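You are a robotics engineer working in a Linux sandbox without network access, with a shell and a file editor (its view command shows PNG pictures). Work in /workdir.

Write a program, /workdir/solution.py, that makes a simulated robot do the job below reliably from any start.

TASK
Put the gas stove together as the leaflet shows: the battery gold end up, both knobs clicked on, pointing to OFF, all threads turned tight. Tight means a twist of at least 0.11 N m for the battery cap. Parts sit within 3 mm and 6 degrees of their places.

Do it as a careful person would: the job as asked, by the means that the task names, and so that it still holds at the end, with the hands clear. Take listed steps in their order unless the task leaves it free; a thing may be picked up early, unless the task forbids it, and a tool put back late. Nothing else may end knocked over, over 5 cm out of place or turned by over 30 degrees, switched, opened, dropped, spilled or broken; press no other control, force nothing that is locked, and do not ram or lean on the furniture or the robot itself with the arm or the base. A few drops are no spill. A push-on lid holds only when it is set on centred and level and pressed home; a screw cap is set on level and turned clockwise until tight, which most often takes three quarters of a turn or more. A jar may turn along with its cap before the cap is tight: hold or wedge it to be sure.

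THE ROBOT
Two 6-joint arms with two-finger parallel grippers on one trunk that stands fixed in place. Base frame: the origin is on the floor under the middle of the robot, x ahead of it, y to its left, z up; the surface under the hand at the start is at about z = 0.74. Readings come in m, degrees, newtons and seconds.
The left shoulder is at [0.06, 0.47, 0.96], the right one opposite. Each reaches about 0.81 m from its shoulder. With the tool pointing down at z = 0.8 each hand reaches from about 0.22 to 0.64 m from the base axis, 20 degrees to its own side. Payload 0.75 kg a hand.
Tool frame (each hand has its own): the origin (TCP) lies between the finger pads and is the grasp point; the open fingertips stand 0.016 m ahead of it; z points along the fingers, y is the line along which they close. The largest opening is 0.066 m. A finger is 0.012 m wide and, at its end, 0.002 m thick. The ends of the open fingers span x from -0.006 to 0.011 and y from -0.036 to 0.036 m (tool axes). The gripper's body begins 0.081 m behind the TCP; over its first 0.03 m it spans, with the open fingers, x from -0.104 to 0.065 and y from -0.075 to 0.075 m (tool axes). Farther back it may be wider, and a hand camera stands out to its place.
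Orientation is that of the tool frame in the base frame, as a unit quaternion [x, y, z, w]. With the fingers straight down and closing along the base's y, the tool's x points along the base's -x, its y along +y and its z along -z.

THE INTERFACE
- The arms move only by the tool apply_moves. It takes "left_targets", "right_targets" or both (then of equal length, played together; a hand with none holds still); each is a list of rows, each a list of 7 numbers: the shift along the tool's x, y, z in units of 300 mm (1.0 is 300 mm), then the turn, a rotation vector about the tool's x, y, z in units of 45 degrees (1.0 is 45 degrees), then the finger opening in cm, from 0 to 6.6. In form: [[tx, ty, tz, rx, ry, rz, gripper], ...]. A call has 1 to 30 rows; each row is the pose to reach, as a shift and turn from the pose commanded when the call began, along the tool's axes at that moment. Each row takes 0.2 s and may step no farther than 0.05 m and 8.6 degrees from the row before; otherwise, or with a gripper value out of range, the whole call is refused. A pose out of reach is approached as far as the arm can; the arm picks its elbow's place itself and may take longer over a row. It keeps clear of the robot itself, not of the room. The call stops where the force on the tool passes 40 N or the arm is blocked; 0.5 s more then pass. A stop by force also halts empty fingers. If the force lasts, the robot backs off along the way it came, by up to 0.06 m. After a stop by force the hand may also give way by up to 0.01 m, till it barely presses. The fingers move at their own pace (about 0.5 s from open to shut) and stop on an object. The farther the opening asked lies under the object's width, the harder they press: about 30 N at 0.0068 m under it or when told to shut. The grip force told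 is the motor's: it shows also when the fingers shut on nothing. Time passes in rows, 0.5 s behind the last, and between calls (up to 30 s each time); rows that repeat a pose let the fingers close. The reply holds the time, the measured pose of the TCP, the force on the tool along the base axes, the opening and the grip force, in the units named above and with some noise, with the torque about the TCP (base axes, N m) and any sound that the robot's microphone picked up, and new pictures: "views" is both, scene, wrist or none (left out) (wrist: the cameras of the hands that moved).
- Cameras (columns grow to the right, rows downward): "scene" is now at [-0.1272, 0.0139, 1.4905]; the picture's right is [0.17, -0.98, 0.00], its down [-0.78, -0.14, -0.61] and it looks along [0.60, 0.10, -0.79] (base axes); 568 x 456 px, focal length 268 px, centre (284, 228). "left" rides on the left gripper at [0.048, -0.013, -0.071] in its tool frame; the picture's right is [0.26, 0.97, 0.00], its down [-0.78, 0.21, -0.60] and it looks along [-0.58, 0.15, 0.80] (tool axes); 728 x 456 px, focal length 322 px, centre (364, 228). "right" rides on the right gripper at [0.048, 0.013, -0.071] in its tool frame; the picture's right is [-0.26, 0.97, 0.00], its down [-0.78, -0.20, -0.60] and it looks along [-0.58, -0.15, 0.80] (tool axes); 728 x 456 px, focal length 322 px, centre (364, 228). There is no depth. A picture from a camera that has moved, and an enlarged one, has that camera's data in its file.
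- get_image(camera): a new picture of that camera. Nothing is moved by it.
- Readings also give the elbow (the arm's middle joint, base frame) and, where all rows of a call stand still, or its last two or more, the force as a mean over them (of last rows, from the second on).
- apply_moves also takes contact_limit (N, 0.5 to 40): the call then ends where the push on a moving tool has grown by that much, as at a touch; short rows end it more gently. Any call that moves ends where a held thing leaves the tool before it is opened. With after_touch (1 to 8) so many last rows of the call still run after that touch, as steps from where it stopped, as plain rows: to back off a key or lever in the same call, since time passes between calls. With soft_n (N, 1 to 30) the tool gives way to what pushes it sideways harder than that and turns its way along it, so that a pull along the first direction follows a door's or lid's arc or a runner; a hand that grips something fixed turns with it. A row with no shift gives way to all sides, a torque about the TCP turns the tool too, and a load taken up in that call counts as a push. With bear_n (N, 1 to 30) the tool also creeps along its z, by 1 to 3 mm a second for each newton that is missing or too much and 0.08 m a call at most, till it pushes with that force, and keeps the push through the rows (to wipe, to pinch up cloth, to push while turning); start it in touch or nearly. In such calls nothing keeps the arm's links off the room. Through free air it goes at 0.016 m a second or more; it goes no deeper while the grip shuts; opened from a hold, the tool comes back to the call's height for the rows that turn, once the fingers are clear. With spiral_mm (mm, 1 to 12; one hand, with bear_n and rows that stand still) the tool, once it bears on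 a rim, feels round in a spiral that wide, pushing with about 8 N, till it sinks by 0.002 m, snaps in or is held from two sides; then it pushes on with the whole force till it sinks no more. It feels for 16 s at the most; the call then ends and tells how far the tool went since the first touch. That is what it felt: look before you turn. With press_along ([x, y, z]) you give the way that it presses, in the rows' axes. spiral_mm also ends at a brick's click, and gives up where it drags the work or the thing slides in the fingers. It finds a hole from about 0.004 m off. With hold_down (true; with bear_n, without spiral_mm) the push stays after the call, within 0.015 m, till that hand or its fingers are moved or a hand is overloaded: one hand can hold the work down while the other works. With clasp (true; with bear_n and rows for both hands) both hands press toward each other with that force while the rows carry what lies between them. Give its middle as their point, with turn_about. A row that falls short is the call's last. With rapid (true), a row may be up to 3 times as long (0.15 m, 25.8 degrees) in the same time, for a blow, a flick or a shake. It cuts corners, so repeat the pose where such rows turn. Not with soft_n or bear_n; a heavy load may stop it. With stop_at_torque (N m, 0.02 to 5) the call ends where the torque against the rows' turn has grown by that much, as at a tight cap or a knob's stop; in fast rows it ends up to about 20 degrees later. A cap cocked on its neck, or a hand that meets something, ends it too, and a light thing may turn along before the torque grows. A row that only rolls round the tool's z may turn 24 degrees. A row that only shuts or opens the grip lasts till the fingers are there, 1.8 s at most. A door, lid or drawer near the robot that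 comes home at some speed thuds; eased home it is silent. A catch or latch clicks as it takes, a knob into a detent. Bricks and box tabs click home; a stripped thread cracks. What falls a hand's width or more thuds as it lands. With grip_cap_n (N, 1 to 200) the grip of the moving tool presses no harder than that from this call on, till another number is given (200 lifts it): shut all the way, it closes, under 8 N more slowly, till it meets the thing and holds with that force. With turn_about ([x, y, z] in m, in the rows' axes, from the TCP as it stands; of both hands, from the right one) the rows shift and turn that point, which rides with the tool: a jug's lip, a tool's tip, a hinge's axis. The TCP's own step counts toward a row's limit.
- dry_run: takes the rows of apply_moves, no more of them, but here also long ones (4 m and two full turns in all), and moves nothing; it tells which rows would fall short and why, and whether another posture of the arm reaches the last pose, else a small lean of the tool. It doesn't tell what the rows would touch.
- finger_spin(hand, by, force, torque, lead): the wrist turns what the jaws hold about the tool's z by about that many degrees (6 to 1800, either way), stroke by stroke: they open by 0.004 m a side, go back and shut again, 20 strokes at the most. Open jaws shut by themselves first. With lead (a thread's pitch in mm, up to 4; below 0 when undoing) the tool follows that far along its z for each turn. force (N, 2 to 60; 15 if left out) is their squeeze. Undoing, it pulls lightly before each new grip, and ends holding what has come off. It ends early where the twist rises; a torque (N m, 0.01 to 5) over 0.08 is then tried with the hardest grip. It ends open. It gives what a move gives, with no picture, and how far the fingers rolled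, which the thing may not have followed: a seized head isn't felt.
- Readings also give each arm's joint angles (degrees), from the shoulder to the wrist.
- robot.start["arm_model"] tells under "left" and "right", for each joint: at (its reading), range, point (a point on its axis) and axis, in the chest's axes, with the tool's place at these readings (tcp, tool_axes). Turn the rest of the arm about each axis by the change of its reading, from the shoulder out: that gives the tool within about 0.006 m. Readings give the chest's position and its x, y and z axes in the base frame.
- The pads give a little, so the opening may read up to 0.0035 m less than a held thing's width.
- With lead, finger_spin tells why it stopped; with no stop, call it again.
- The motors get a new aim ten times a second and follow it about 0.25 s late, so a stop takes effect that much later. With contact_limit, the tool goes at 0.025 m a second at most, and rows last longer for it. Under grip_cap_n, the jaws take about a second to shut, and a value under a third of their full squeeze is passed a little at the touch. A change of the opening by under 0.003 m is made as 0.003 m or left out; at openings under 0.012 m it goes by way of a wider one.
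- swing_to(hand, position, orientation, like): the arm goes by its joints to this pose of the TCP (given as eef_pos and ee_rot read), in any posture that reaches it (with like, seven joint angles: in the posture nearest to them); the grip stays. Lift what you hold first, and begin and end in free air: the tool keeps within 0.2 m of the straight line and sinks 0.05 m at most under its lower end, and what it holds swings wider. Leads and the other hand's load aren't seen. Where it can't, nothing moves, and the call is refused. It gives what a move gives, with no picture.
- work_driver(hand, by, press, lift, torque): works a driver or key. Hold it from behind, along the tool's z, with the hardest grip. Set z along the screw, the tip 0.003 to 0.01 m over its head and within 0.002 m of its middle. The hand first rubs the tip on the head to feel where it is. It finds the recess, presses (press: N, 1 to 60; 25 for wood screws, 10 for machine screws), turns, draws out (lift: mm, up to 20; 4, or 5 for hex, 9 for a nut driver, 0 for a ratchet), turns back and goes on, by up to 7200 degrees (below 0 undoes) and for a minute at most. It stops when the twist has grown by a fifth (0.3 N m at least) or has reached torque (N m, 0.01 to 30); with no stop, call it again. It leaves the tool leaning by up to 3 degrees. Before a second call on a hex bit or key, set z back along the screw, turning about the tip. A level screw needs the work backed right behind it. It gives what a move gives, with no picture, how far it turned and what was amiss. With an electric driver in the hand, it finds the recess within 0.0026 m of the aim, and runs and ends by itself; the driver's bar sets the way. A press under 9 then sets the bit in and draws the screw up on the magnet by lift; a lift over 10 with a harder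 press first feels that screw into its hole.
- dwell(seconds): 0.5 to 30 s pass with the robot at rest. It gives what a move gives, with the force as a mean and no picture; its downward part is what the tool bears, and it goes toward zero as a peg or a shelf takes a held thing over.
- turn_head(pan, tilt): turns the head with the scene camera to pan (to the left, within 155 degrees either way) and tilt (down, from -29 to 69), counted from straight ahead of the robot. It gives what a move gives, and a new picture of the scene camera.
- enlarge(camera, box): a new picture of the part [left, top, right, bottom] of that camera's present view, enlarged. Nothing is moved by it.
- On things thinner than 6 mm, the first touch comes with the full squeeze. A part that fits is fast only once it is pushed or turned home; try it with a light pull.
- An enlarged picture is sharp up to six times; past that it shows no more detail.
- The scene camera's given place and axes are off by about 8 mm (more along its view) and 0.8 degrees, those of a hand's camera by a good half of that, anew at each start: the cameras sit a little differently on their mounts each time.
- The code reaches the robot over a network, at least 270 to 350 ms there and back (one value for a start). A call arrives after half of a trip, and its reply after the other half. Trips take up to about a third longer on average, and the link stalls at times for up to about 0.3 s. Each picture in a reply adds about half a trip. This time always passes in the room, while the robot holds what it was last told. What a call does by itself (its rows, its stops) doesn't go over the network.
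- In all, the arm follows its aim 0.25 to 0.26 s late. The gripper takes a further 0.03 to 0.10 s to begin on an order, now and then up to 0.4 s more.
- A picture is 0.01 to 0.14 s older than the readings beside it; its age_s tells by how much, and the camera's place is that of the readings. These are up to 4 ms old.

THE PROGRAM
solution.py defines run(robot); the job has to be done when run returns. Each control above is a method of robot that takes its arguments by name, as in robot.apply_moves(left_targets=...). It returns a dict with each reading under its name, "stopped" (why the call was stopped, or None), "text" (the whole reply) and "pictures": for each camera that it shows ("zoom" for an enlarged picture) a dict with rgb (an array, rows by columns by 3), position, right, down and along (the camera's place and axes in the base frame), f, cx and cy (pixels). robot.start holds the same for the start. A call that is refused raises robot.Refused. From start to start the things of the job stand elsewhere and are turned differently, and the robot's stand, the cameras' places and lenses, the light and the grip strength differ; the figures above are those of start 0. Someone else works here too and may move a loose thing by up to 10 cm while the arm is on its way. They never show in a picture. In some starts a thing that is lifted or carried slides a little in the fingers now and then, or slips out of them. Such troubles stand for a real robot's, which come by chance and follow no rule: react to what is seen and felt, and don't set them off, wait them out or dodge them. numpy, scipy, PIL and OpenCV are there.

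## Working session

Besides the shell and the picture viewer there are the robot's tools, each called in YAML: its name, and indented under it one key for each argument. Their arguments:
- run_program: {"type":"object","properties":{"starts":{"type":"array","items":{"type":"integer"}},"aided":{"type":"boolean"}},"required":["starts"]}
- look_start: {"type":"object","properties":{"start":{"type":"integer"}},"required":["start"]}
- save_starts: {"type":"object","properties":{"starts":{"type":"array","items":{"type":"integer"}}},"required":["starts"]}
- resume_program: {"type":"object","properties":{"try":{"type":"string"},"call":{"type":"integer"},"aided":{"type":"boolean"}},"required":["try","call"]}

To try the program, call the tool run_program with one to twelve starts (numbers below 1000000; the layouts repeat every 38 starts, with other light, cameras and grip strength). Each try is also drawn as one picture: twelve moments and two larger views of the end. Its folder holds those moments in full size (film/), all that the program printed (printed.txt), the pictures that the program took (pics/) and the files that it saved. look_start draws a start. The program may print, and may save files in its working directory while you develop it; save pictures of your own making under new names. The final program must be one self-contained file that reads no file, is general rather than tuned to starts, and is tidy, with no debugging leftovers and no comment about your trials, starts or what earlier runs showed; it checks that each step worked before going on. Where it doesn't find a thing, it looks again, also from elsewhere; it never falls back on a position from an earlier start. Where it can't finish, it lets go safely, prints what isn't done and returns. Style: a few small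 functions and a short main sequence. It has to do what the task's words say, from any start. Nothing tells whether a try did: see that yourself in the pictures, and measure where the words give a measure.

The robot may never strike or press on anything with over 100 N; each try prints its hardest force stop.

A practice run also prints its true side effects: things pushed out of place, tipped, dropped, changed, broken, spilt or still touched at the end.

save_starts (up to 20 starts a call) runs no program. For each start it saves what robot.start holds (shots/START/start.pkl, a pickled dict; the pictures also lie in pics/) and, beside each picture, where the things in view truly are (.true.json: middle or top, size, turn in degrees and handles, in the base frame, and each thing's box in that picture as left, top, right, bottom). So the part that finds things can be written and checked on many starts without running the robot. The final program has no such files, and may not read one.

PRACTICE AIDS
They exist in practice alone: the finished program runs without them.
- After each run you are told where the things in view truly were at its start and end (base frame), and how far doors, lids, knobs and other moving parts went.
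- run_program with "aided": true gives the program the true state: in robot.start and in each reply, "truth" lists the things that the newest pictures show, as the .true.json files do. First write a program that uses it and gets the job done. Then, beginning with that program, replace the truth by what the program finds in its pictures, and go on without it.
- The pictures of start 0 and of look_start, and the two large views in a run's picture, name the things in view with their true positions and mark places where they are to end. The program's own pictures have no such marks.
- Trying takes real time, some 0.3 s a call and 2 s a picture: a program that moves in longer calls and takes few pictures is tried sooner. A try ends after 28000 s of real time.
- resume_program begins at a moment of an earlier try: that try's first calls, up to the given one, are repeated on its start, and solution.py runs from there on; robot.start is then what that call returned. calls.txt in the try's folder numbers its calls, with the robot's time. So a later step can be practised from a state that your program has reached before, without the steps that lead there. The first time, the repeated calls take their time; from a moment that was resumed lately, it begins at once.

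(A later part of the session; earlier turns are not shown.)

```bash
cd /workdir && wc -l src/*.py && cat src/1_geometry.py src/2_shapes.py
```

```text
  163 src/1_geometry.py
  224 src/2_shapes.py
  195 src/3_pictures.py
   64 src/3b_search.py
  147 src/4_arm.py
  286 src/5_bench.py
  264 src/6_handling.py
 1343 total
"""Puts the gas stove together in the order of its leaflet."""
import itertools
from collections import namedtuple

import cv2
import numpy as np
from scipy.ndimage import grey_closing, maximum_filter1d
from scipy.optimize import least_squares
from scipy.spatial.transform import Rotation

inv, norm = np.linalg.inv, np.linalg.norm
SIDE = {"left": 1, "right": -1}
TABLE, HOB = 0.74, 0.81          # heights of the table and of the stove's top plate
OPEN = 0.066                     # the fingers' widest opening
PITCH, TIGHT = 0.002, 0.25       # the battery cap's thread, and the twist read (with friction) when it is tight
ZOOM = 3                         # enlargement of the head camera's view of the table


class Trouble(Exception):
    """A step did not work out."""


# ---------------------------------------------------------------- poses (4 x 4 matrices; metres and degrees)

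def turn(axis, degrees):
    c, s = np.cos(np.radians(degrees)), np.sin(np.radians(degrees))
    i, j = {"x": (1, 2), "y": (2, 0), "z": (0, 1)}[axis]
    T = np.eye(4)
    T[i, i], T[i, j], T[j, i], T[j, j] = c, -s, s, c
    return T


def shift(x=0.0, y=0.0, z=0.0):
    T = np.eye(4)
    T[:3, 3] = x, y, z
    return T


def twist(v):
    T = shift(*v[:3])
    T[:3, :3] = Rotation.from_rotvec(v[3:]).as_matrix()
    return T


def untwist(T):
    return np.r_[T[:3, 3], Rotation.from_matrix(T[:3, :3]).as_rotvec()]


def carry(T, points):
    return np.asarray(points) @ T[:3, :3].T + T[:3, 3]


def carry_all(poses, points):
    poses = np.asarray(poses)
    return points @ poses[:, :3, :3].transpose(0, 2, 1) + poses[:, None, :3, 3]


def wrap(degrees, period=360):
    return (degrees + period / 2) % period - period / 2


def heading(T):
    return np.degrees(np.arctan2(T[1, 0] - T[0, 1], T[0, 0] + T[1, 1]))


def lean(T):
    return np.degrees(np.arccos(np.clip(T[2, 2], -1, 1)))


def upright(T):
    return shift(*T[:3, 3]) @ turn("z", heading(T))


def steadied(T):
    """A measured pose, set upright unless it clearly leans."""
    return T if lean(T) > 3 else upright(T)


def apart(A, B):
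    return norm(A[:2, 3] - B[:2, 3])


def tool(point, azimuth=0.0, tilt=0.0):
    """Fingers down, tipped forward by tilt towards the azimuth, closing level."""
    return shift(*point) @ turn("z", azimuth) @ turn("y", 180 - tilt)


def between(A, B, step, angle):
    """Poses on the straight way from A to B, at most step and angle apart."""
    spin = untwist(inv(A) @ B)[3:]
    n = int(max(norm(B[:3, 3] - A[:3, 3]) / step, np.degrees(norm(spin)) / angle)) + 1
    return [shift(*(B[:3, 3] - A[:3, 3]) * k / n) @ A @ twist(np.r_[0, 0, 0, spin * k / n])
            for k in range(1, n + 1)]


def grid(*axes):
    return np.array(list(itertools.product(*axes)), float)


# ---------------------------------------------------------------- kinematics

UPPER, FORE, HAND = (0.05955, 0.0, 0.3), 0.3, 0.1997


def shoulder(side):
    return np.array([0.06, 0.47 * SIDE[side], 0.96])


def bearing(side, point):
    way = np.asarray(point)[:2] - shoulder(side)[:2]
    return np.degrees(np.arctan2(way[1], way[0]))


def facing(T):
    """The azimuth of a tool pose."""
    return np.degrees(np.arctan2(-T[0, 1], T[1, 1]))


def roll(side, T):
    """How far the tool is turned away from the arm's own direction."""
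    return wrap(facing(T) - bearing(side, T[:3, 3]))


def forward(side, q):
    return (shift(*shoulder(side)) @ turn("z", q[0]) @ turn("y", q[1]) @ shift(*UPPER) @ turn("y", q[2])
            @ shift(z=FORE) @ turn("z", q[3]) @ turn("y", q[4]) @ turn("z", q[5]) @ shift(z=HAND))


def inverse(side, T):
    """Joint angles (elbow up) for a tool pose; the arm is stretched if the pose is too far."""
    w = T[:3, 3] - HAND * T[:3, 2] - shoulder(side)
    upper, crook = norm(UPPER), np.arctan2(UPPER[0], UPPER[2])
    bend = np.arccos(np.clip((w @ w - upper ** 2 - FORE ** 2) / (2 * upper * FORE), -1, 0.965))
    lift = np.arctan2(norm(w[:2]), w[2]) - np.arctan2(FORE * np.sin(bend), upper + FORE * np.cos(bend))
    q = np.degrees([np.arctan2(w[1], w[0]), lift - crook, bend + crook])
    R = (turn("z", q[0]) @ turn("y", q[1] + q[2])).T @ T
    wrist = np.arctan2(R[1, 2], R[0, 2]), np.arccos(np.clip(R[2, 2], -1, 1)), np.arctan2(R[2, 1], -R[2, 0])
    return np.r_[q, np.degrees(wrist)]


def strain(side, T):
    """How hard the pose is on the arm: 0 if it is easy, infinite if it is out of reach or the wrist would flip."""
    reach = norm(T[:3, 3] - HAND * T[:3, 2] - shoulder(side))
    _, lift, _, swivel, pitch, spin = inverse(side, T)
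    if reach > 0.596 or lift > 68 or abs(swivel) > 80 or not 14 < pitch < 120 or abs(spin) > 165:
        return np.inf
    return 40 * max(reach - 0.56, 0) + max(25 - pitch, 0) / 10


def eased(side, T):
    """The pose, drawn in until it is within reach and tipped back until the wrist is bent enough."""
    for _ in range(60):
        waist, _, _, swivel, pitch, _ = inverse(side, T)
        plane = shift(*T[:3, 3]) @ turn("z", waist)
        if norm(T[:3, 3] - HAND * T[:3, 2] - shoulder(side)) > 0.597:
            T = plane @ shift(-0.002) @ inv(plane) @ T
        elif pitch < 13 or abs(swivel) > 81:
            T = plane @ turn("y", 1) @ inv(plane) @ T
        else:
            break
    return T


# ---------------------------------------------------------------- shapes

def circle(x, y, z, r, n=24, sign=0):
    """Edge samples: point, tangent, and 1 if the outside is known to be the brighter side."""
    a = (np.arange(n) + 0.5) * 2 * np.pi / n
    c, s, o = np.cos(a), np.sin(a), np.ones(n)
    return np.stack([x + r * c, y + r * s, z * o, -s, c, 0 * o, sign * o], 1)


def line(a, b, n):
    a, b = np.array(a, float), np.array(b, float)
    points = a + (b - a) * (np.arange(n)[:, None] + 0.5) / n
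    return np.hstack([points, np.tile([*(b - a) / norm(b - a), 0], (n, 1))])


def moved(T, edges):
    return np.hstack([carry(T, edges[:, :3]), edges[:, 3:6] @ T[:3, :3].T, edges[:, 6:]])


class Shape:
    """A solid made of turned profiles (x, y, [(r, z), ...]) and boxes (heading, low corner, high corner), in mm."""
    frame = np.eye(4)

    def __init__(self, profiles, boxes=()):
        self.profiles = [(np.array([x, y]) / 1000, np.array(corners) / 1000) for x, y, corners in profiles]
        self.boxes = [(turn("z", angle), np.array(low) / 1000, np.array(high) / 1000) for angle, low, high in boxes]
        self.sections, edges = [], []
        for centre, corners in self.profiles:
            section = cv2.fillPoly(np.zeros((400, 400), np.uint8), [np.int32(corners * 4000 + 0.5)], 1)
            self.sections.append(cv2.erode(section, np.ones((3, 3))))
            edges += [circle(*centre, z, r, int(8 + 1200 * r)) for r, z in corners if r > 0]
        for frame, low, high in self.boxes:
            for a in itertools.product(*zip(low, high)):
                for k in np.flatnonzero((a == low) & (high - low > 0.007)):
                    ends = carry(frame, [a, np.where(np.arange(3) == k, high, a)])
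                    edges.append(line(*ends, int(400 * (high - low)[k]) + 1))
        self.edges = np.vstack(edges)
        self.radius, self.height = norm(self.edges[:, :2], axis=1).max(), self.edges[:, 2].max()

    def holds(self, points):
        inside = np.zeros(points.shape[:-1], bool)
        for (centre, _), section in zip(self.profiles, self.sections):
            r, z = norm(points[..., :2] - centre, axis=-1), points[..., 2]
            inside |= (section[tuple(np.clip(np.int32(np.array([z, r]) * 4000 + 0.5), 0, 399))] > 0) & (z > 0)
        for frame, low, high in self.boxes:
            local = points @ frame[:3, :3]
            inside |= ((local > low + 0.0003) & (local < high - 0.0003)).all(-1)
        return inside

    def outline(self, eye, floor=-1.0):
        """The edges that are seen from the eye; the last column marks those against the background."""
        edges = [self.edges]
        for centre, corners in self.profiles:
            way = eye[:2] - centre
            for (r, low), (above, high) in zip(corners, np.roll(corners, -1, 0)):
                for side in (1, -1) * int(r == above and high > low + 0.003):
                    a = np.arctan2(way[1], way[0]) + side * np.arccos(min(r / norm(way), 1))
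                    x, y = centre + r * np.array([np.cos(a), np.sin(a)])
                    edges.append(line((x, y, low), (x, y, high), int(400 * (high - low)) + 1))
        edges = np.vstack(edges)
        edges = edges[edges[:, 2] >= floor]
        ray = (eye - edges[:, :3]) / norm(eye - edges[:, :3], axis=1, keepdims=True)
        steps = np.geomspace(0.001, 1.6 * self.radius + self.height, 22)[:, None, None]
        seen = ~self.holds(edges[:, :3] + steps * ray).any(0)
        edges, ray = edges[seen], ray[seen]
        return np.column_stack([edges, ~self.holds(edges[:, :3] - steps * ray).any(0)])


class Tipped:
    """A shape that lies on its side or upside down; frame is its pose over the place where it rests."""

    def __init__(self, shape, frame):
        self.shape, self.frame, self.edges = shape, frame, moved(frame, shape.edges)
        self.radius, self.height = norm(self.edges[:, :2], axis=1).max(), self.edges[:, 2].max()

    def outline(self, eye, floor=-1.0):
        return moved(self.frame, self.shape.outline(carry(inv(self.frame), eye)))


def turned(*corners):
    return Shape([(0, 0, corners)])


def base_shape(r, recess):
    return turned((10.6, 0), (r, 0), (r, 24), (recess + 1.5, 24), (recess, 22.3), (recess, 17.2), (10.6, 17))


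def flame_shape(r, spigot):
    return turned((12.5, 0), (spigot, 0), (spigot, 6.3), (r, 6.3), (r, 15.2), (r - 2, 17.5), (14, 17.5), (12.5, 16))


def cap_shape(r):
    return turned((0, 0), (11.9, 0), (11.9, 6.5), (r, 6.5), (r, 13.7), (r - 2, 16), (0, 16))


NECK_WALL = (13.5, 0), (16.45, 0), (16.45, 9), (15.45, 10), (14.2, 10), (13.5, 9.3)
NECK, LOADED_NECK = turned(*NECK_WALL), Shape([(0, 0, NECK_WALL), (0, 0, [(0, 0), (12.9, 0), (12.9, 18), (12, 19), (0, 19)])])
JET = turned((0, 0), (33, 0), (33, 2.3), (31, 4.2), (10, 4.2), (10, 18.2), (7.8, 20.3), (2.3, 20.3), (2.3, 10), (0, 10))
BASES = base_shape(28.8, 21.8), base_shape(23.4, 17.3)
FLAMES = flame_shape(36, 21.2), flame_shape(27.8, 16.7)
CAPS = cap_shape(21.8), cap_shape(17.2)
BATTERY = turned((0, 0), (12, 0), (12.9, 1), (12.9, 33), (12.9, 48), (12, 49), (3.3, 49), (3.3, 50), (0, 50))
LID = turned((0, 0), (20.25, 0), (20.25, 22.3), (18.8, 24), (0, 24))
DRIP = turned((34.2, 0.3), (66, 0.7), (66, 15.6), (63.2, 15.6), (63, 3), (34.2, 2.5))
KNOB = Shape([(0, 0, [(0, 0), (18, 0), (18, 13), (16.3, 15.3), (0, 15.3)])],
             [(0, (-16.3, -5.5, 15), (16.3, 5.5, 27)), (0, (4, -1.55, 27), (16, 1.55, 27.6))])
SUPPORT = Shape([(0, 0, [(79.5, 17), (84.5, 17), (84.5, 23), (79.5, 23)])]
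                + [(x, y, [(0, 0), (3, 0), (3, 17), (0, 17)]) for x, y in ((82, 0), (0, 82), (-82, 0), (0, -82))],
                [(a, (r, -2.5, low), (86.7, 2.5, high)) for a in (0, 90, 180, 270)
                 for r, low, high in ((77.3, 23, 52), (30.3, 52, 63.7))])

# Where and how the fingers take a part, in its own frame: the direction of the hand, the place along and across it,
# the lowest and highest level gripped, the width there, the opening to come with, how much worse than the best hold
# it is, and the tilts that the hand may have.
TILTS, STEEP = (-30, -15, 0, 10, 20, 30, 38, 45, 52), (-48, -45, -42, 42, 45, 48)
Hold = namedtuple("Hold", "angle along across low high width opening cost tilts", defaults=[0, TILTS])
# paint: a colour and the radius and height at which it shows; period: the turn after which a part looks the same.
# Heights over the hob: where the part meets its seat, how far the hand lowers it, and where it sits in the end.
# onto: the shape that it goes onto, and that one's height over the hob.
Kind = namedtuple("Kind", "shape paint period holds entry rest seat onto", defaults=[0, 0, 0, None])


def round_holds(low, high, width, *walls):
    return [Hold(0, 0, across, low, high, width, min(width + 0.02, OPEN)) for across in walls or [0]]


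SUPPORT_HOLDS = ([Hold(0, along, 0, 0.051, 0.064, 0.005, 0.025, cost) for along, cost in ((-0.042, 0), (0.042, 0.5), (-0.07, 2))]
                 + [Hold(45, 0, across, 0.009, 0.023, 0.005, 0.025, 5) for across in (0.082, -0.082)])
FLAME_HOLDS = [Hold(0, 0, across, 0.007, 0.017, 0.025, 0.036, 0, TILTS[:6]) for across in (0.023, -0.023)]
KNOB_HOLDS = ([Hold(angle, 0, 0, 0.0165, 0.027, 0.0106, 0.026) for angle in (0, 180)]
              + [Hold(angle, 0, 0, 0.004, 0.014, 0.0356, 0.052, 2) for angle in range(0, 360, 45)])
KINDS = {
    "battery": Kind(BATTERY, ("brass", 0.008, 0.049), 0, round_holds(0.032, 0.048, 0.026),
                    0.012, -0.016, -0.03, (NECK, 0)),
    "battery cap": Kind(LID, ("red", 0.012, 0.024), 0, round_holds(0.008, 0.022, 0.041),
                        0.014, 0.004, 0, (LOADED_NECK, 0)),
    "drip ring": Kind(DRIP, ("grey", 0.045, 0.003), 0, round_holds(0.0055, 0.016, 0.003, 0.0645, -0.0645),
                      0.004, 0, 0, (JET, 0)),
    "large base": Kind(BASES[0], ("grey", 0.026, 0.024), 0, round_holds(0.01, 0.024, 0.0576),
                       0.02, 0.004, 0.004, (JET, 0)),
    "small base": Kind(BASES[1], ("grey", 0.021, 0.024), 0, round_holds(0.01, 0.024, 0.0468),
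                       0.02, 0.004, 0.004, (JET, 0)),
    "large flame ring": Kind(FLAMES[0], ("brass", 0.024, 0.0175), 0, FLAME_HOLDS, 0.0278, 0.0212, 0.0212),
    "small flame ring": Kind(FLAMES[1], ("brass", 0.02, 0.0175), 0, round_holds(0.005, 0.016, 0.056),
                             0.0278, 0.0212, 0.0212, (BASES[1], 0.004)),
    "large burner cap": Kind(CAPS[0], ("black", 0.012, 0.016), 0, round_holds(0.0075, 0.015, 0.044),
                             0.0387, 0.032, 0.032, (FLAMES[0], 0.0212)),
    "small burner cap": Kind(CAPS[1], ("black", 0.01, 0.016), 0, round_holds(0.0075, 0.015, 0.035),
                             0.0387, 0.032, 0.032, (FLAMES[1], 0.0212)),
    "pan support": Kind(SUPPORT, ("black", 0.082, 0.021), 90, SUPPORT_HOLDS, 0, -0.007, -0.007),
    "knob": Kind(KNOB, ("black", 0.012, 0.015), 360, KNOB_HOLDS, 0.013, 0.0015, 0),
}


def on_side(kind):
    """The same kind of part as it lies with its top towards +x."""
    hold, radius = kind.holds[0], kind.shape.radius
    shape = Tipped(kind.shape, shift(z=radius) @ turn("y", 90) @ shift(z=-(hold.low + hold.high) / 2))
    holds = [hold._replace(angle=angle, low=radius - 0.007, high=radius + 0.007, tilts=(-15, 0, 15, 30) + STEEP)
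             for angle in (0, 180)]
    if hold.across:
        holds = [holds[1]._replace(across=across, tilts=(58,)) for across in (hold.across, -hold.across)]
    return Kind(shape, (kind.paint[0], 0.002, 1.5 * radius), 360, holds)


def upside_down(kind, low, high, width):
    holds = [Hold(angle, 0, 0, low, high, width, min(width + 0.02, OPEN), 0, STEEP) for angle in (0, 180)]
    return Kind(Tipped(kind.shape, shift(z=kind.shape.height) @ turn("y", 180)), kind.paint, 0, holds)


# The ways in which a part can lie: upright, on its side and upside down.
POSTURES = {name: [kind] for name, kind in KINDS.items()}
POSTURES["battery"].append(on_side(KINDS["battery"]))
for _name, *_hold in (("battery cap", 0.01, 0.024, 0.041), ("large base", 0.01, 0.024, 0.0576),
                      ("small base", 0.01, 0.024, 0.0468), ("large flame ring", 0.012, 0.0175, 0.0424),
                      ("small flame ring", 0.003, 0.011, 0.056), ("large burner cap", 0.003, 0.0095, 0.044),
                      ("small burner cap", 0.003, 0.0095, 0.035)):
    POSTURES[_name] += [on_side(KINDS[_name]), upside_down(KINDS[_name], *_hold)]

# The stove, from the middle of its top: x away from the robot, y to the left.
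WELL, BURNERS, STEMS = (0.07, 0), [(0.025, 0.135), (0.025, -0.135)], [(-0.1002, 0.0617), (-0.1002, -0.0617)]
HOLES = np.array([(x + i, y + j, 0) for x, y in BURNERS for i, j in grid((0.058, -0.058), (0.058, -0.058))])
STOVE_EDGES = np.vstack([circle(*hole, 0.00433, 16, 1) for hole in HOLES]
                        + [circle(x + 0.021, y, 0, 0.0026, 8) for x, y in STEMS]
                        + [line((0.135, y, 0), (-0.135, y, 0), 24) for y in (0.25, -0.25)]
                        + [line((0.135, 0.25, 0), (0.135, -0.25, 0), 40)])
STOVE_EDGES = np.pad(STOVE_EDGES, ((0, 0), (0, 1)))
STEPS = ([("battery", WELL), ("battery cap", WELL)] + [("drip ring", place) for place in BURNERS]
         + [(f"{size} {name}", place) for name in ("base", "flame ring", "burner cap")
            for size, place in zip(("large", "small"), BURNERS)]
         + [("pan support", place) for place in BURNERS] + [("knob", place) for place in STEMS])


def placed(shape, point, eye):
    """The outline of a shape that stands at the point."""
    return moved(shift(*point), shape.outline(eye - point))


def bare_hob(eye):
    return np.vstack([STOVE_EDGES] + [placed(shape, (*place, 0), eye) for shape, place in zip((NECK, JET, JET), (WELL, *BURNERS))])


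def finger(width, side, backs):
    """Corners of a finger's cross sections at these distances behind its tip, in the tool's frame."""
    return np.array([(x, side * (width / 2 + y), 0.016 - back) for back in backs
                     for x in (-0.001 - 0.356 * back, 0.0088 + 0.204 * back) for y in (0, 0.0021 + 0.425 * back)])


def finger_edges(side):
    tip, base = finger(OPEN, side, [0]), finger(OPEN, side, [0.04])
    return np.vstack([line(tip[3], base[3], 20), line(tip[0], base[0] + [0, side * 0.0039, 0], 20),
                      line(tip[0], tip[2], 8)])


HAND_BODY = np.vstack([grid((-0.035, 0, 0.035), np.linspace(-0.075, 0.075, 7), [-0.081]),
                       grid((-0.104, -0.07, 0.065), (-0.025, 0, 0.025), [-0.081]),
                       grid([0.062], (-0.025, 0, 0.025), [-0.062]),
                       grid((-0.1, 0.06), (-0.05, 0.05), (-0.13, -0.2))])


def hand_points(width):
    return np.vstack([HAND_BODY] + [finger(width, side, np.arange(0.007, 0.08, 0.014)) for side in (1, -1)])
```

```bash
cd /workdir && cat src/3_pictures.py src/3b_search.py
```

```text
# ---------------------------------------------------------------- pictures

def camera_pose(picture):
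    T = shift(*picture["position"])
    axes = np.stack([picture["right"], picture["down"], picture["along"]], 1)
    T[:3, :3] = Rotation.from_matrix(axes).as_matrix()
    return T


class View:
    """A picture with the best known pose of its camera."""

    def __init__(self, picture, pose):
        self.pose, self.f = pose, picture["f"]
        self.centre = np.array([picture["cx"], picture["cy"]])
        self.rgb = picture["rgb"]
        self.tone = cv2.GaussianBlur(np.sqrt(self.rgb.astype(np.float32) + 4), (0, 0), 0.8)
        self.clear = np.pad(np.ones(np.subtract(self.rgb.shape[:2], 6), np.uint8), 3)
        self.slopes = {}

    def pixel(self, points):
        p = carry(inv(self.pose), points)
        return p[..., :2] / np.maximum(p[..., 2:], 1e-3) * self.f + self.centre

    def ground(self, pixels, z):
        rays = np.insert((pixels - self.centre) / self.f, 2, 1, axis=-1) @ self.pose[:3, :3].T
        return self.pose[:3, 3] + rays * (z - self.pose[2, 3]) / np.minimum(rays[..., 2:], -1e-6)

    def sample(self, image, pixels):
        grid = np.float32(pixels - 0.5).reshape(-1, pixels.shape[-2], 2)
        values = cv2.remap(image, grid, None, cv2.INTER_LINEAR)
        return values.reshape(pixels.shape[:-1] + image.shape[2:])

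    def shows(self, points):
        pixels = np.clip(self.pixel(points), 0, np.subtract(self.clear.shape[::-1], 1)).astype(int)
        return self.clear[pixels[..., 1], pixels[..., 0]] > 0

    def normals(self, T, edges):
        at = self.pixel(carry(T, edges[:, :3]))
        along = self.pixel(carry(T, edges[:, :3] + 1e-4 * edges[:, 3:6])) - at
        along /= norm(along, axis=1, keepdims=True) + 1e-12
        return at, along @ [[0, 1], [-1, 0]]

    def nearest_edges(self, T, edges, reach):
        """For each sample the place, normal and strength of the picture's edge next to it, and whether it is in view."""
        at, across = self.normals(T, edges)
        steps = np.arange(-reach - 1, reach + 1.1, 0.5)
        comb = at[:, None] + steps[:, None] * across[:, None]
        lanes = [self.sample(self.tone, comb + k * across[:, None, ::-1] * [1, -1]) for k in (-1, 0, 1)]
        slope = sum(lane[:, 2:] - lane[:, :-2] for lane in lanes) / 3
        size = norm(slope, axis=2) / 1.73 * (slope.sum(2) * edges[:, 6:7] >= 0)
        peak = (size[:, 1:-1] >= size[:, 2:]) & (size[:, 1:-1] > size[:, :-2])
        strength = peak * np.maximum(size[:, 1:-1] - norm(lanes[2] - lanes[0], axis=2)[:, 2:-2] / 1.73 - 0.05, 0)
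        rows, best = np.arange(len(at)), (strength * np.exp(-0.5 * (steps[2:-2] / (0.6 * reach)) ** 2)).argmax(1)
        a, b, c = (size[rows, best + k] for k in range(3))
        offset = steps[best + 2] + np.clip(0.25 * (a - c) / np.minimum(a - 2 * b + c, -1e-6), -0.5, 0.5)
        seen = self.sample(self.clear, comb[:, [0, len(steps) // 2, -1]]).all(1)
        return at + offset[:, None] * across, across, strength[rows, best] * seen, seen

    def hide(self, points):
        """Leaves out the part of the picture that lies behind the hull of the points."""
        hull = cv2.convexHull(np.int32(np.clip(self.pixel(points), -9000, 9000)))
        cv2.polylines(cv2.fillConvexPoly(self.clear, hull, 0), [hull], True, 0, 5)
        self.slopes = {}

    def blur(self, T, size):
        """A length at the pose T in pixels, to the nearest half."""
        return round(2 * float(np.clip(size * self.f / norm(T[:3, 3] - self.pose[:3, 3]), 0.5, 4))) / 2

    def scan(self, T, edges, offsets, blur):
        """How well the picture's edges follow the given ones (the silhouette most), for each offset of the pose T."""
        if blur not in self.slopes:
            tone = cv2.GaussianBlur(self.tone, (0, 0), blur)
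            dx, dy = (cv2.Sobel(tone, -1, *way) * (blur + 0.8) / 8 for way in ((1, 0), (0, 1)))
            xx, yy, xy = (dx * dx).mean(2), (dy * dy).mean(2), (dx * dy).mean(2)
            self.slopes[blur] = np.dstack([xx - yy, 2 * xy]) * (self.clear / (xx + yy + 0.03))[..., None]
        across = self.normals(T, edges)[1]
        doubled = np.stack([across[:, 0] ** 2 - across[:, 1] ** 2, 2 * across[:, 0] * across[:, 1]], 1)
        pixels = self.pixel(carry(T, edges[:, :3]) + offsets[:, None])
        return np.average((self.sample(self.slopes[blur], pixels) * doubled).sum(2), 1, 1 + edges[:, 7])

    def holes(self):
        """Places on the hob's plane of dark round spots as large as the holes for the pan supports."""
        grey = self.tone.mean(2) ** 2
        dark = grey < 0.55 * cv2.morphologyEx(grey, cv2.MORPH_CLOSE, np.ones((45, 45), np.uint8))
        found = []
        for contour in cv2.findContours(np.uint8(dark), cv2.RETR_LIST, cv2.CHAIN_APPROX_NONE)[0]:
            rim = self.ground(contour[:, 0] + 0.5, HOB)
            radii = norm(rim - rim.mean(0), axis=1)
            if len(rim) > 7 and 0.0022 < radii.mean() < 0.0065 and radii.std() < 0.25 * radii.mean():
                found.append(rim.mean(0))
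        return np.reshape(found, (-1, 3))


def fit(view, outline, T, slack, reaches=(5, 3, 2, 2)):
    """Moves the pose T, within its slack, until the outline lies on the view's edges.

    Returns the pose, its information matrix and the share of the outline that was found.
    """
    start, x, prior = T, np.zeros(6), np.diag(np.maximum(slack, 1e-6) ** -2.0)
    for reach in reaches:
        edges = outline(carry(inv(T), view.pose[:3, 3]))
        found, across, strength, seen = view.nearest_edges(T, edges, reach)
        weight = np.minimum(strength / 0.3, 1)
        miss, *moved = [((view.pixel(carry(start @ twist(x + dx), edges[:, :3])) - found) * across).sum(1)
                        for dx in np.vstack([np.zeros(6), 1e-5 * np.eye(6)])]
        J, dx = (moved - miss).T / 1e-5, np.zeros(6)
        for scale in reach * np.array([1, 0.5, 0.3, 0.25, 0.25]):
            w = weight / (1 + ((miss + J @ dx) / scale) ** 2) ** 2
            information = J.T @ (J * w[:, None]) + prior
            dx = -np.linalg.solve(information, J.T @ (w * miss) + prior @ x)
        x = x + dx
        T = start @ twist(x)
    return T, information, (weight * (abs(miss + J @ dx) < 1)).sum() / max(seen.sum(), 1)


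def support_of(view, outline, T):
    """The share of the outline, or of its silhouette alone, that the view shows at the pose T."""
    edges = outline(carry(inv(T), view.pose[:3, 3]))
    _, _, strength, seen = view.nearest_edges(T, edges, 1)
    return max(np.minimum(strength[some] / 0.15, 1).sum() / max(seen[some].sum(), 0.3 * some.sum(), 1)
               for some in (edges[:, 7] > 0, edges[:, 7] >= 0))


def refine(view, outline, poses, offsets, slack):
    """The best fit of the outline from among the poses with their offsets, and how well it is seen."""
    def doubt(T):
        return 15 * abs(T[2, 3] - poses[0][2, 3])

    outlines = [outline(carry(inv(T), view.pose[:3, 3])) for T in poses]
    coarse, fine = view.blur(poses[0], 0.0008), view.blur(poses[0], 0.0003)
    scores = np.array([view.scan(T, edges[::1 + len(edges) // 200], offsets, coarse) for T, edges in zip(poses, outlines)])
    scores -= 10 * abs(offsets[:, 2])
    nudges, starts = grid(*[np.linspace(-0.001, 0.001, 5)] * 3) * (np.ptp(offsets, axis=0) > 0), []
    while len(starts) < 10 and scores.max() > -1:
        k, j = np.unravel_index(scores.argmax(), scores.shape)
        closer = view.scan(poses[k], outlines[k], offsets[j] + nudges, fine)
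        start = shift(*offsets[j] + nudges[closer.argmax()]) @ poses[k]
        starts.append((doubt(start) - closer.max(), start))
        scores[k, norm(offsets - offsets[j], axis=1) < 0.0024] = -1
    fits = [fit(view, outline, T, slack, (3, 2, 2))[0] for _, T in sorted(starts, key=lambda entry: entry[0])[:3]]
    return max(((T, support_of(view, outline, T)) for T in fits), key=lambda entry: entry[1] - doubt(entry[0]))


def match_holes(view, stove, reach):
    """The stove's pose as this view has it, roughly, from the holes in its top."""
    spots, holes = view.holes(), carry(stove, HOLES)
    guesses = [s - h for s in spots for h in holes if norm(s - h) < reach]
    if not guesses:
        return stove, 0

    def gaps(guess):
        return norm(spots[:, None] - holes - guess, axis=2)

    guess = max(guesses, key=lambda g: np.exp(-(gaps(g).min(0) / 0.015) ** 2).sum() - 0.3 * norm(g) / reach)
    paired = gaps(guess).min(0) < 0.03
    pixels = view.pixel(spots[gaps(guess).argmin(0)[paired]])
    eye = view.pose

    def moved(x):
        return shift(*guess) @ eye @ twist(x) @ inv(eye) @ stove

    def misfit(x):
        return np.r_[(view.pixel(carry(moved(x), HOLES[paired])) - pixels).ravel(), x[:3] / 0.01, x[3:] / 0.05]

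    result = least_squares(misfit, np.zeros(6), loss="soft_l1")
    return moved(result.x), int((norm(result.fun[:-6].reshape(-1, 2), axis=1) < 4).sum())


def locate_stove(view, stove, reach):
    """The bare stove's pose, its information matrix, the share of its edges seen and the number of holes."""
    rough, holes = match_holes(view, stove, reach)
    return *fit(view, bare_hob, rough, [0.01] * 3 + [0.05] * 3, (8, 5, 3, 2, 2)), holes


def table_view(robot, overview, pose):
    """The head camera's enlarged pictures of the table, joined into one."""
    height, width = overview["rgb"].shape[:2]
    corners = View(overview, pose).pixel([(x, y, TABLE) for x in (0.2, 0.92) for y in (-0.68, 0.72)])
    left, top = np.maximum(corners.min(0), 0).astype(int)
    right, bottom = np.minimum(corners.max(0), (width, height)).astype(int)
    w, h = width / ZOOM, height / ZOOM
    joined = {"rgb": np.zeros((ZOOM * height, ZOOM * width, 3), np.uint8)}
    joined.update({key: ZOOM * overview[key] for key in ("f", "cx", "cy")})
    for u in np.linspace(left, right - w, int(np.ceil((right - left) / (w - 4)))):
        for v in np.linspace(top, bottom - h, int(np.ceil((bottom - top) / (h - 4)))):
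            tile = robot.enlarge(camera="scene", box=[u, v, u + w, v + h])["pictures"]["zoom"]
            k = joined["f"] / tile["f"]
            warp = np.array([[k, 0, joined["cx"] - k * (tile["cx"] - 0.5) - 0.5],
                             [0, k, joined["cy"] - k * (tile["cy"] - 0.5) - 0.5]])
            cv2.warpAffine(tile["rgb"], warp, (ZOOM * width, ZOOM * height), joined["rgb"], cv2.INTER_LINEAR,
                           cv2.BORDER_TRANSPARENT)
    return View(joined, pose)


# ---------------------------------------------------------------- finding the parts

def painted(view, kind, poses):
    """For each pose the share of the part's top, as far as it is in view, that has the part's colour."""
    colour, radius, height = kind.paint
    points = carry_all(poses, np.vstack([circle(0, 0, height, radius, 12)]
                                        + [circle(0, 0, 0, kind.shape.radius + gap, 8) for gap in (0.012, 0.035)])[:, :3])
    tone = view.sample(view.tone, view.pixel(points)) + 0.1
    top, around, shown = tone[:, :12], np.quantile(tone[:, 12:].max(2), 0.8, axis=1, keepdims=True), view.shows(points[:, :12])
    red, brass = top[..., 0] > 1.38 * top[..., 1], top[..., 1] > 1.35 * top[..., 2]
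    plain, level = ~red & ~brass, top.max(2) / around
    fitting = {"red": red, "brass": brass & ~red, "black": plain & (level < 0.75), "grey": plain & (level > 0.62)}[colour]
    return (fitting & shown).sum(1) / np.maximum(shown.sum(1), 3)


def knob_mark(view, T):
    """The knob's pose, turned to where its white line is, and how plainly the line shows."""
    poses = [shift(*offset) @ T @ turn("z", angle) for angle in range(0, 360, 4)
             for offset in grid((-0.0015, 0, 0.0015), (-0.0015, 0, 0.0015), [0])]
    spots = grid((0.0065, 0.0095, 0.0125), (-0.0036, 0, 0.0036), [KNOB.height])
    tone = view.sample(view.tone, view.pixel(carry_all(poses, spots))).min(2).reshape(-1, 3, 3)
    contrast = (np.log(tone[..., 1] + 0.1) - np.log(tone[..., ::2].max(2) + 0.1)).mean(1)
    return poses[contrast.argmax()], contrast.max()


def match(view, kind, T, radius, height=0.0, tilt=0.005, floor=-1.0, turns=(-6, -3, 0, 3, 6)):
    """The pose at which the view shows this kind of part near the pose T, and how well (from 0 to 1)."""
    span = np.arange(-radius, radius + 1e-6, 0.0015)
    offsets = grid(span, span, np.arange(-height, height + 1e-6, 0.0015))
    slack = [0.003, 0.003, max(height / 3, 0.0003), tilt, tilt, 0.1 * bool(kind.period)]
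    poses = [T @ turn("z", angle) for angle in (turns if kind.period else [0])]
    pose, share = refine(view, lambda eye: kind.shape.outline(eye, floor), poses, offsets, slack)
    if kind.shape in (KNOB, *CAPS):
        marked, contrast = knob_mark(view, pose)
        if kind.shape is KNOB and abs(wrap(heading(marked) - heading(pose))) > 10:
            pose, share = refine(view, KNOB.outline, [marked @ turn("z", a) for a in (-4, 0, 4)], offsets[:1] * 0, slack)
        share *= 1.0 if (contrast > 0.25) == (kind.shape is KNOB) else 0.5
    return pose, share * min(painted(view, kind, [pose])[0] / 0.6, 1)


def search(view, kind, spots):
    """The likeliest poses of this kind of part among the spots, each with how well it is seen."""
    if not len(spots):
        return []
    poses = np.tile(np.eye(4), (len(spots), 1, 1))
    poses[:, :3, 3] = spots
    spots = spots[np.concatenate([painted(view, kind, some) for some in np.array_split(poses, 1 + len(poses) // 9000)]) > 0.4]
    tiles, scores = np.unique(np.round(spots / 0.08), axis=0, return_inverse=True)[1].ravel(), np.zeros(len(spots))
    for tile in np.unique(tiles):
        T = shift(*spots[tiles == tile].mean(0))
        for angle in range(0, 360, 20) if isinstance(kind.shape, Tipped) and kind.period else [0]:
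            pose = T @ turn("z", angle)
            edges = kind.shape.outline(carry(inv(pose), view.pose[:3, 3]))
            edges = edges[edges[:, 2] < 0.024] if kind.shape in (KNOB, SUPPORT) else edges
            scan = view.scan(pose, edges[::1 + len(edges) // 70], spots[tiles == tile] - T[:3, 3], view.blur(T, 0.0015))
            scores[tiles == tile] = np.maximum(scores[tiles == tile], scan)
    found = []
    while len(found) < 8 and scores.max(initial=0) > 0.1:
        spot = spots[scores.argmax()]
        found.append(match(view, kind, shift(*spot), 0.006, turns=np.arange(24) * kind.period / 24))
        scores[norm(spots - spot, axis=1) < 0.012 + kind.shape.radius / 2] = 0
    return found
```

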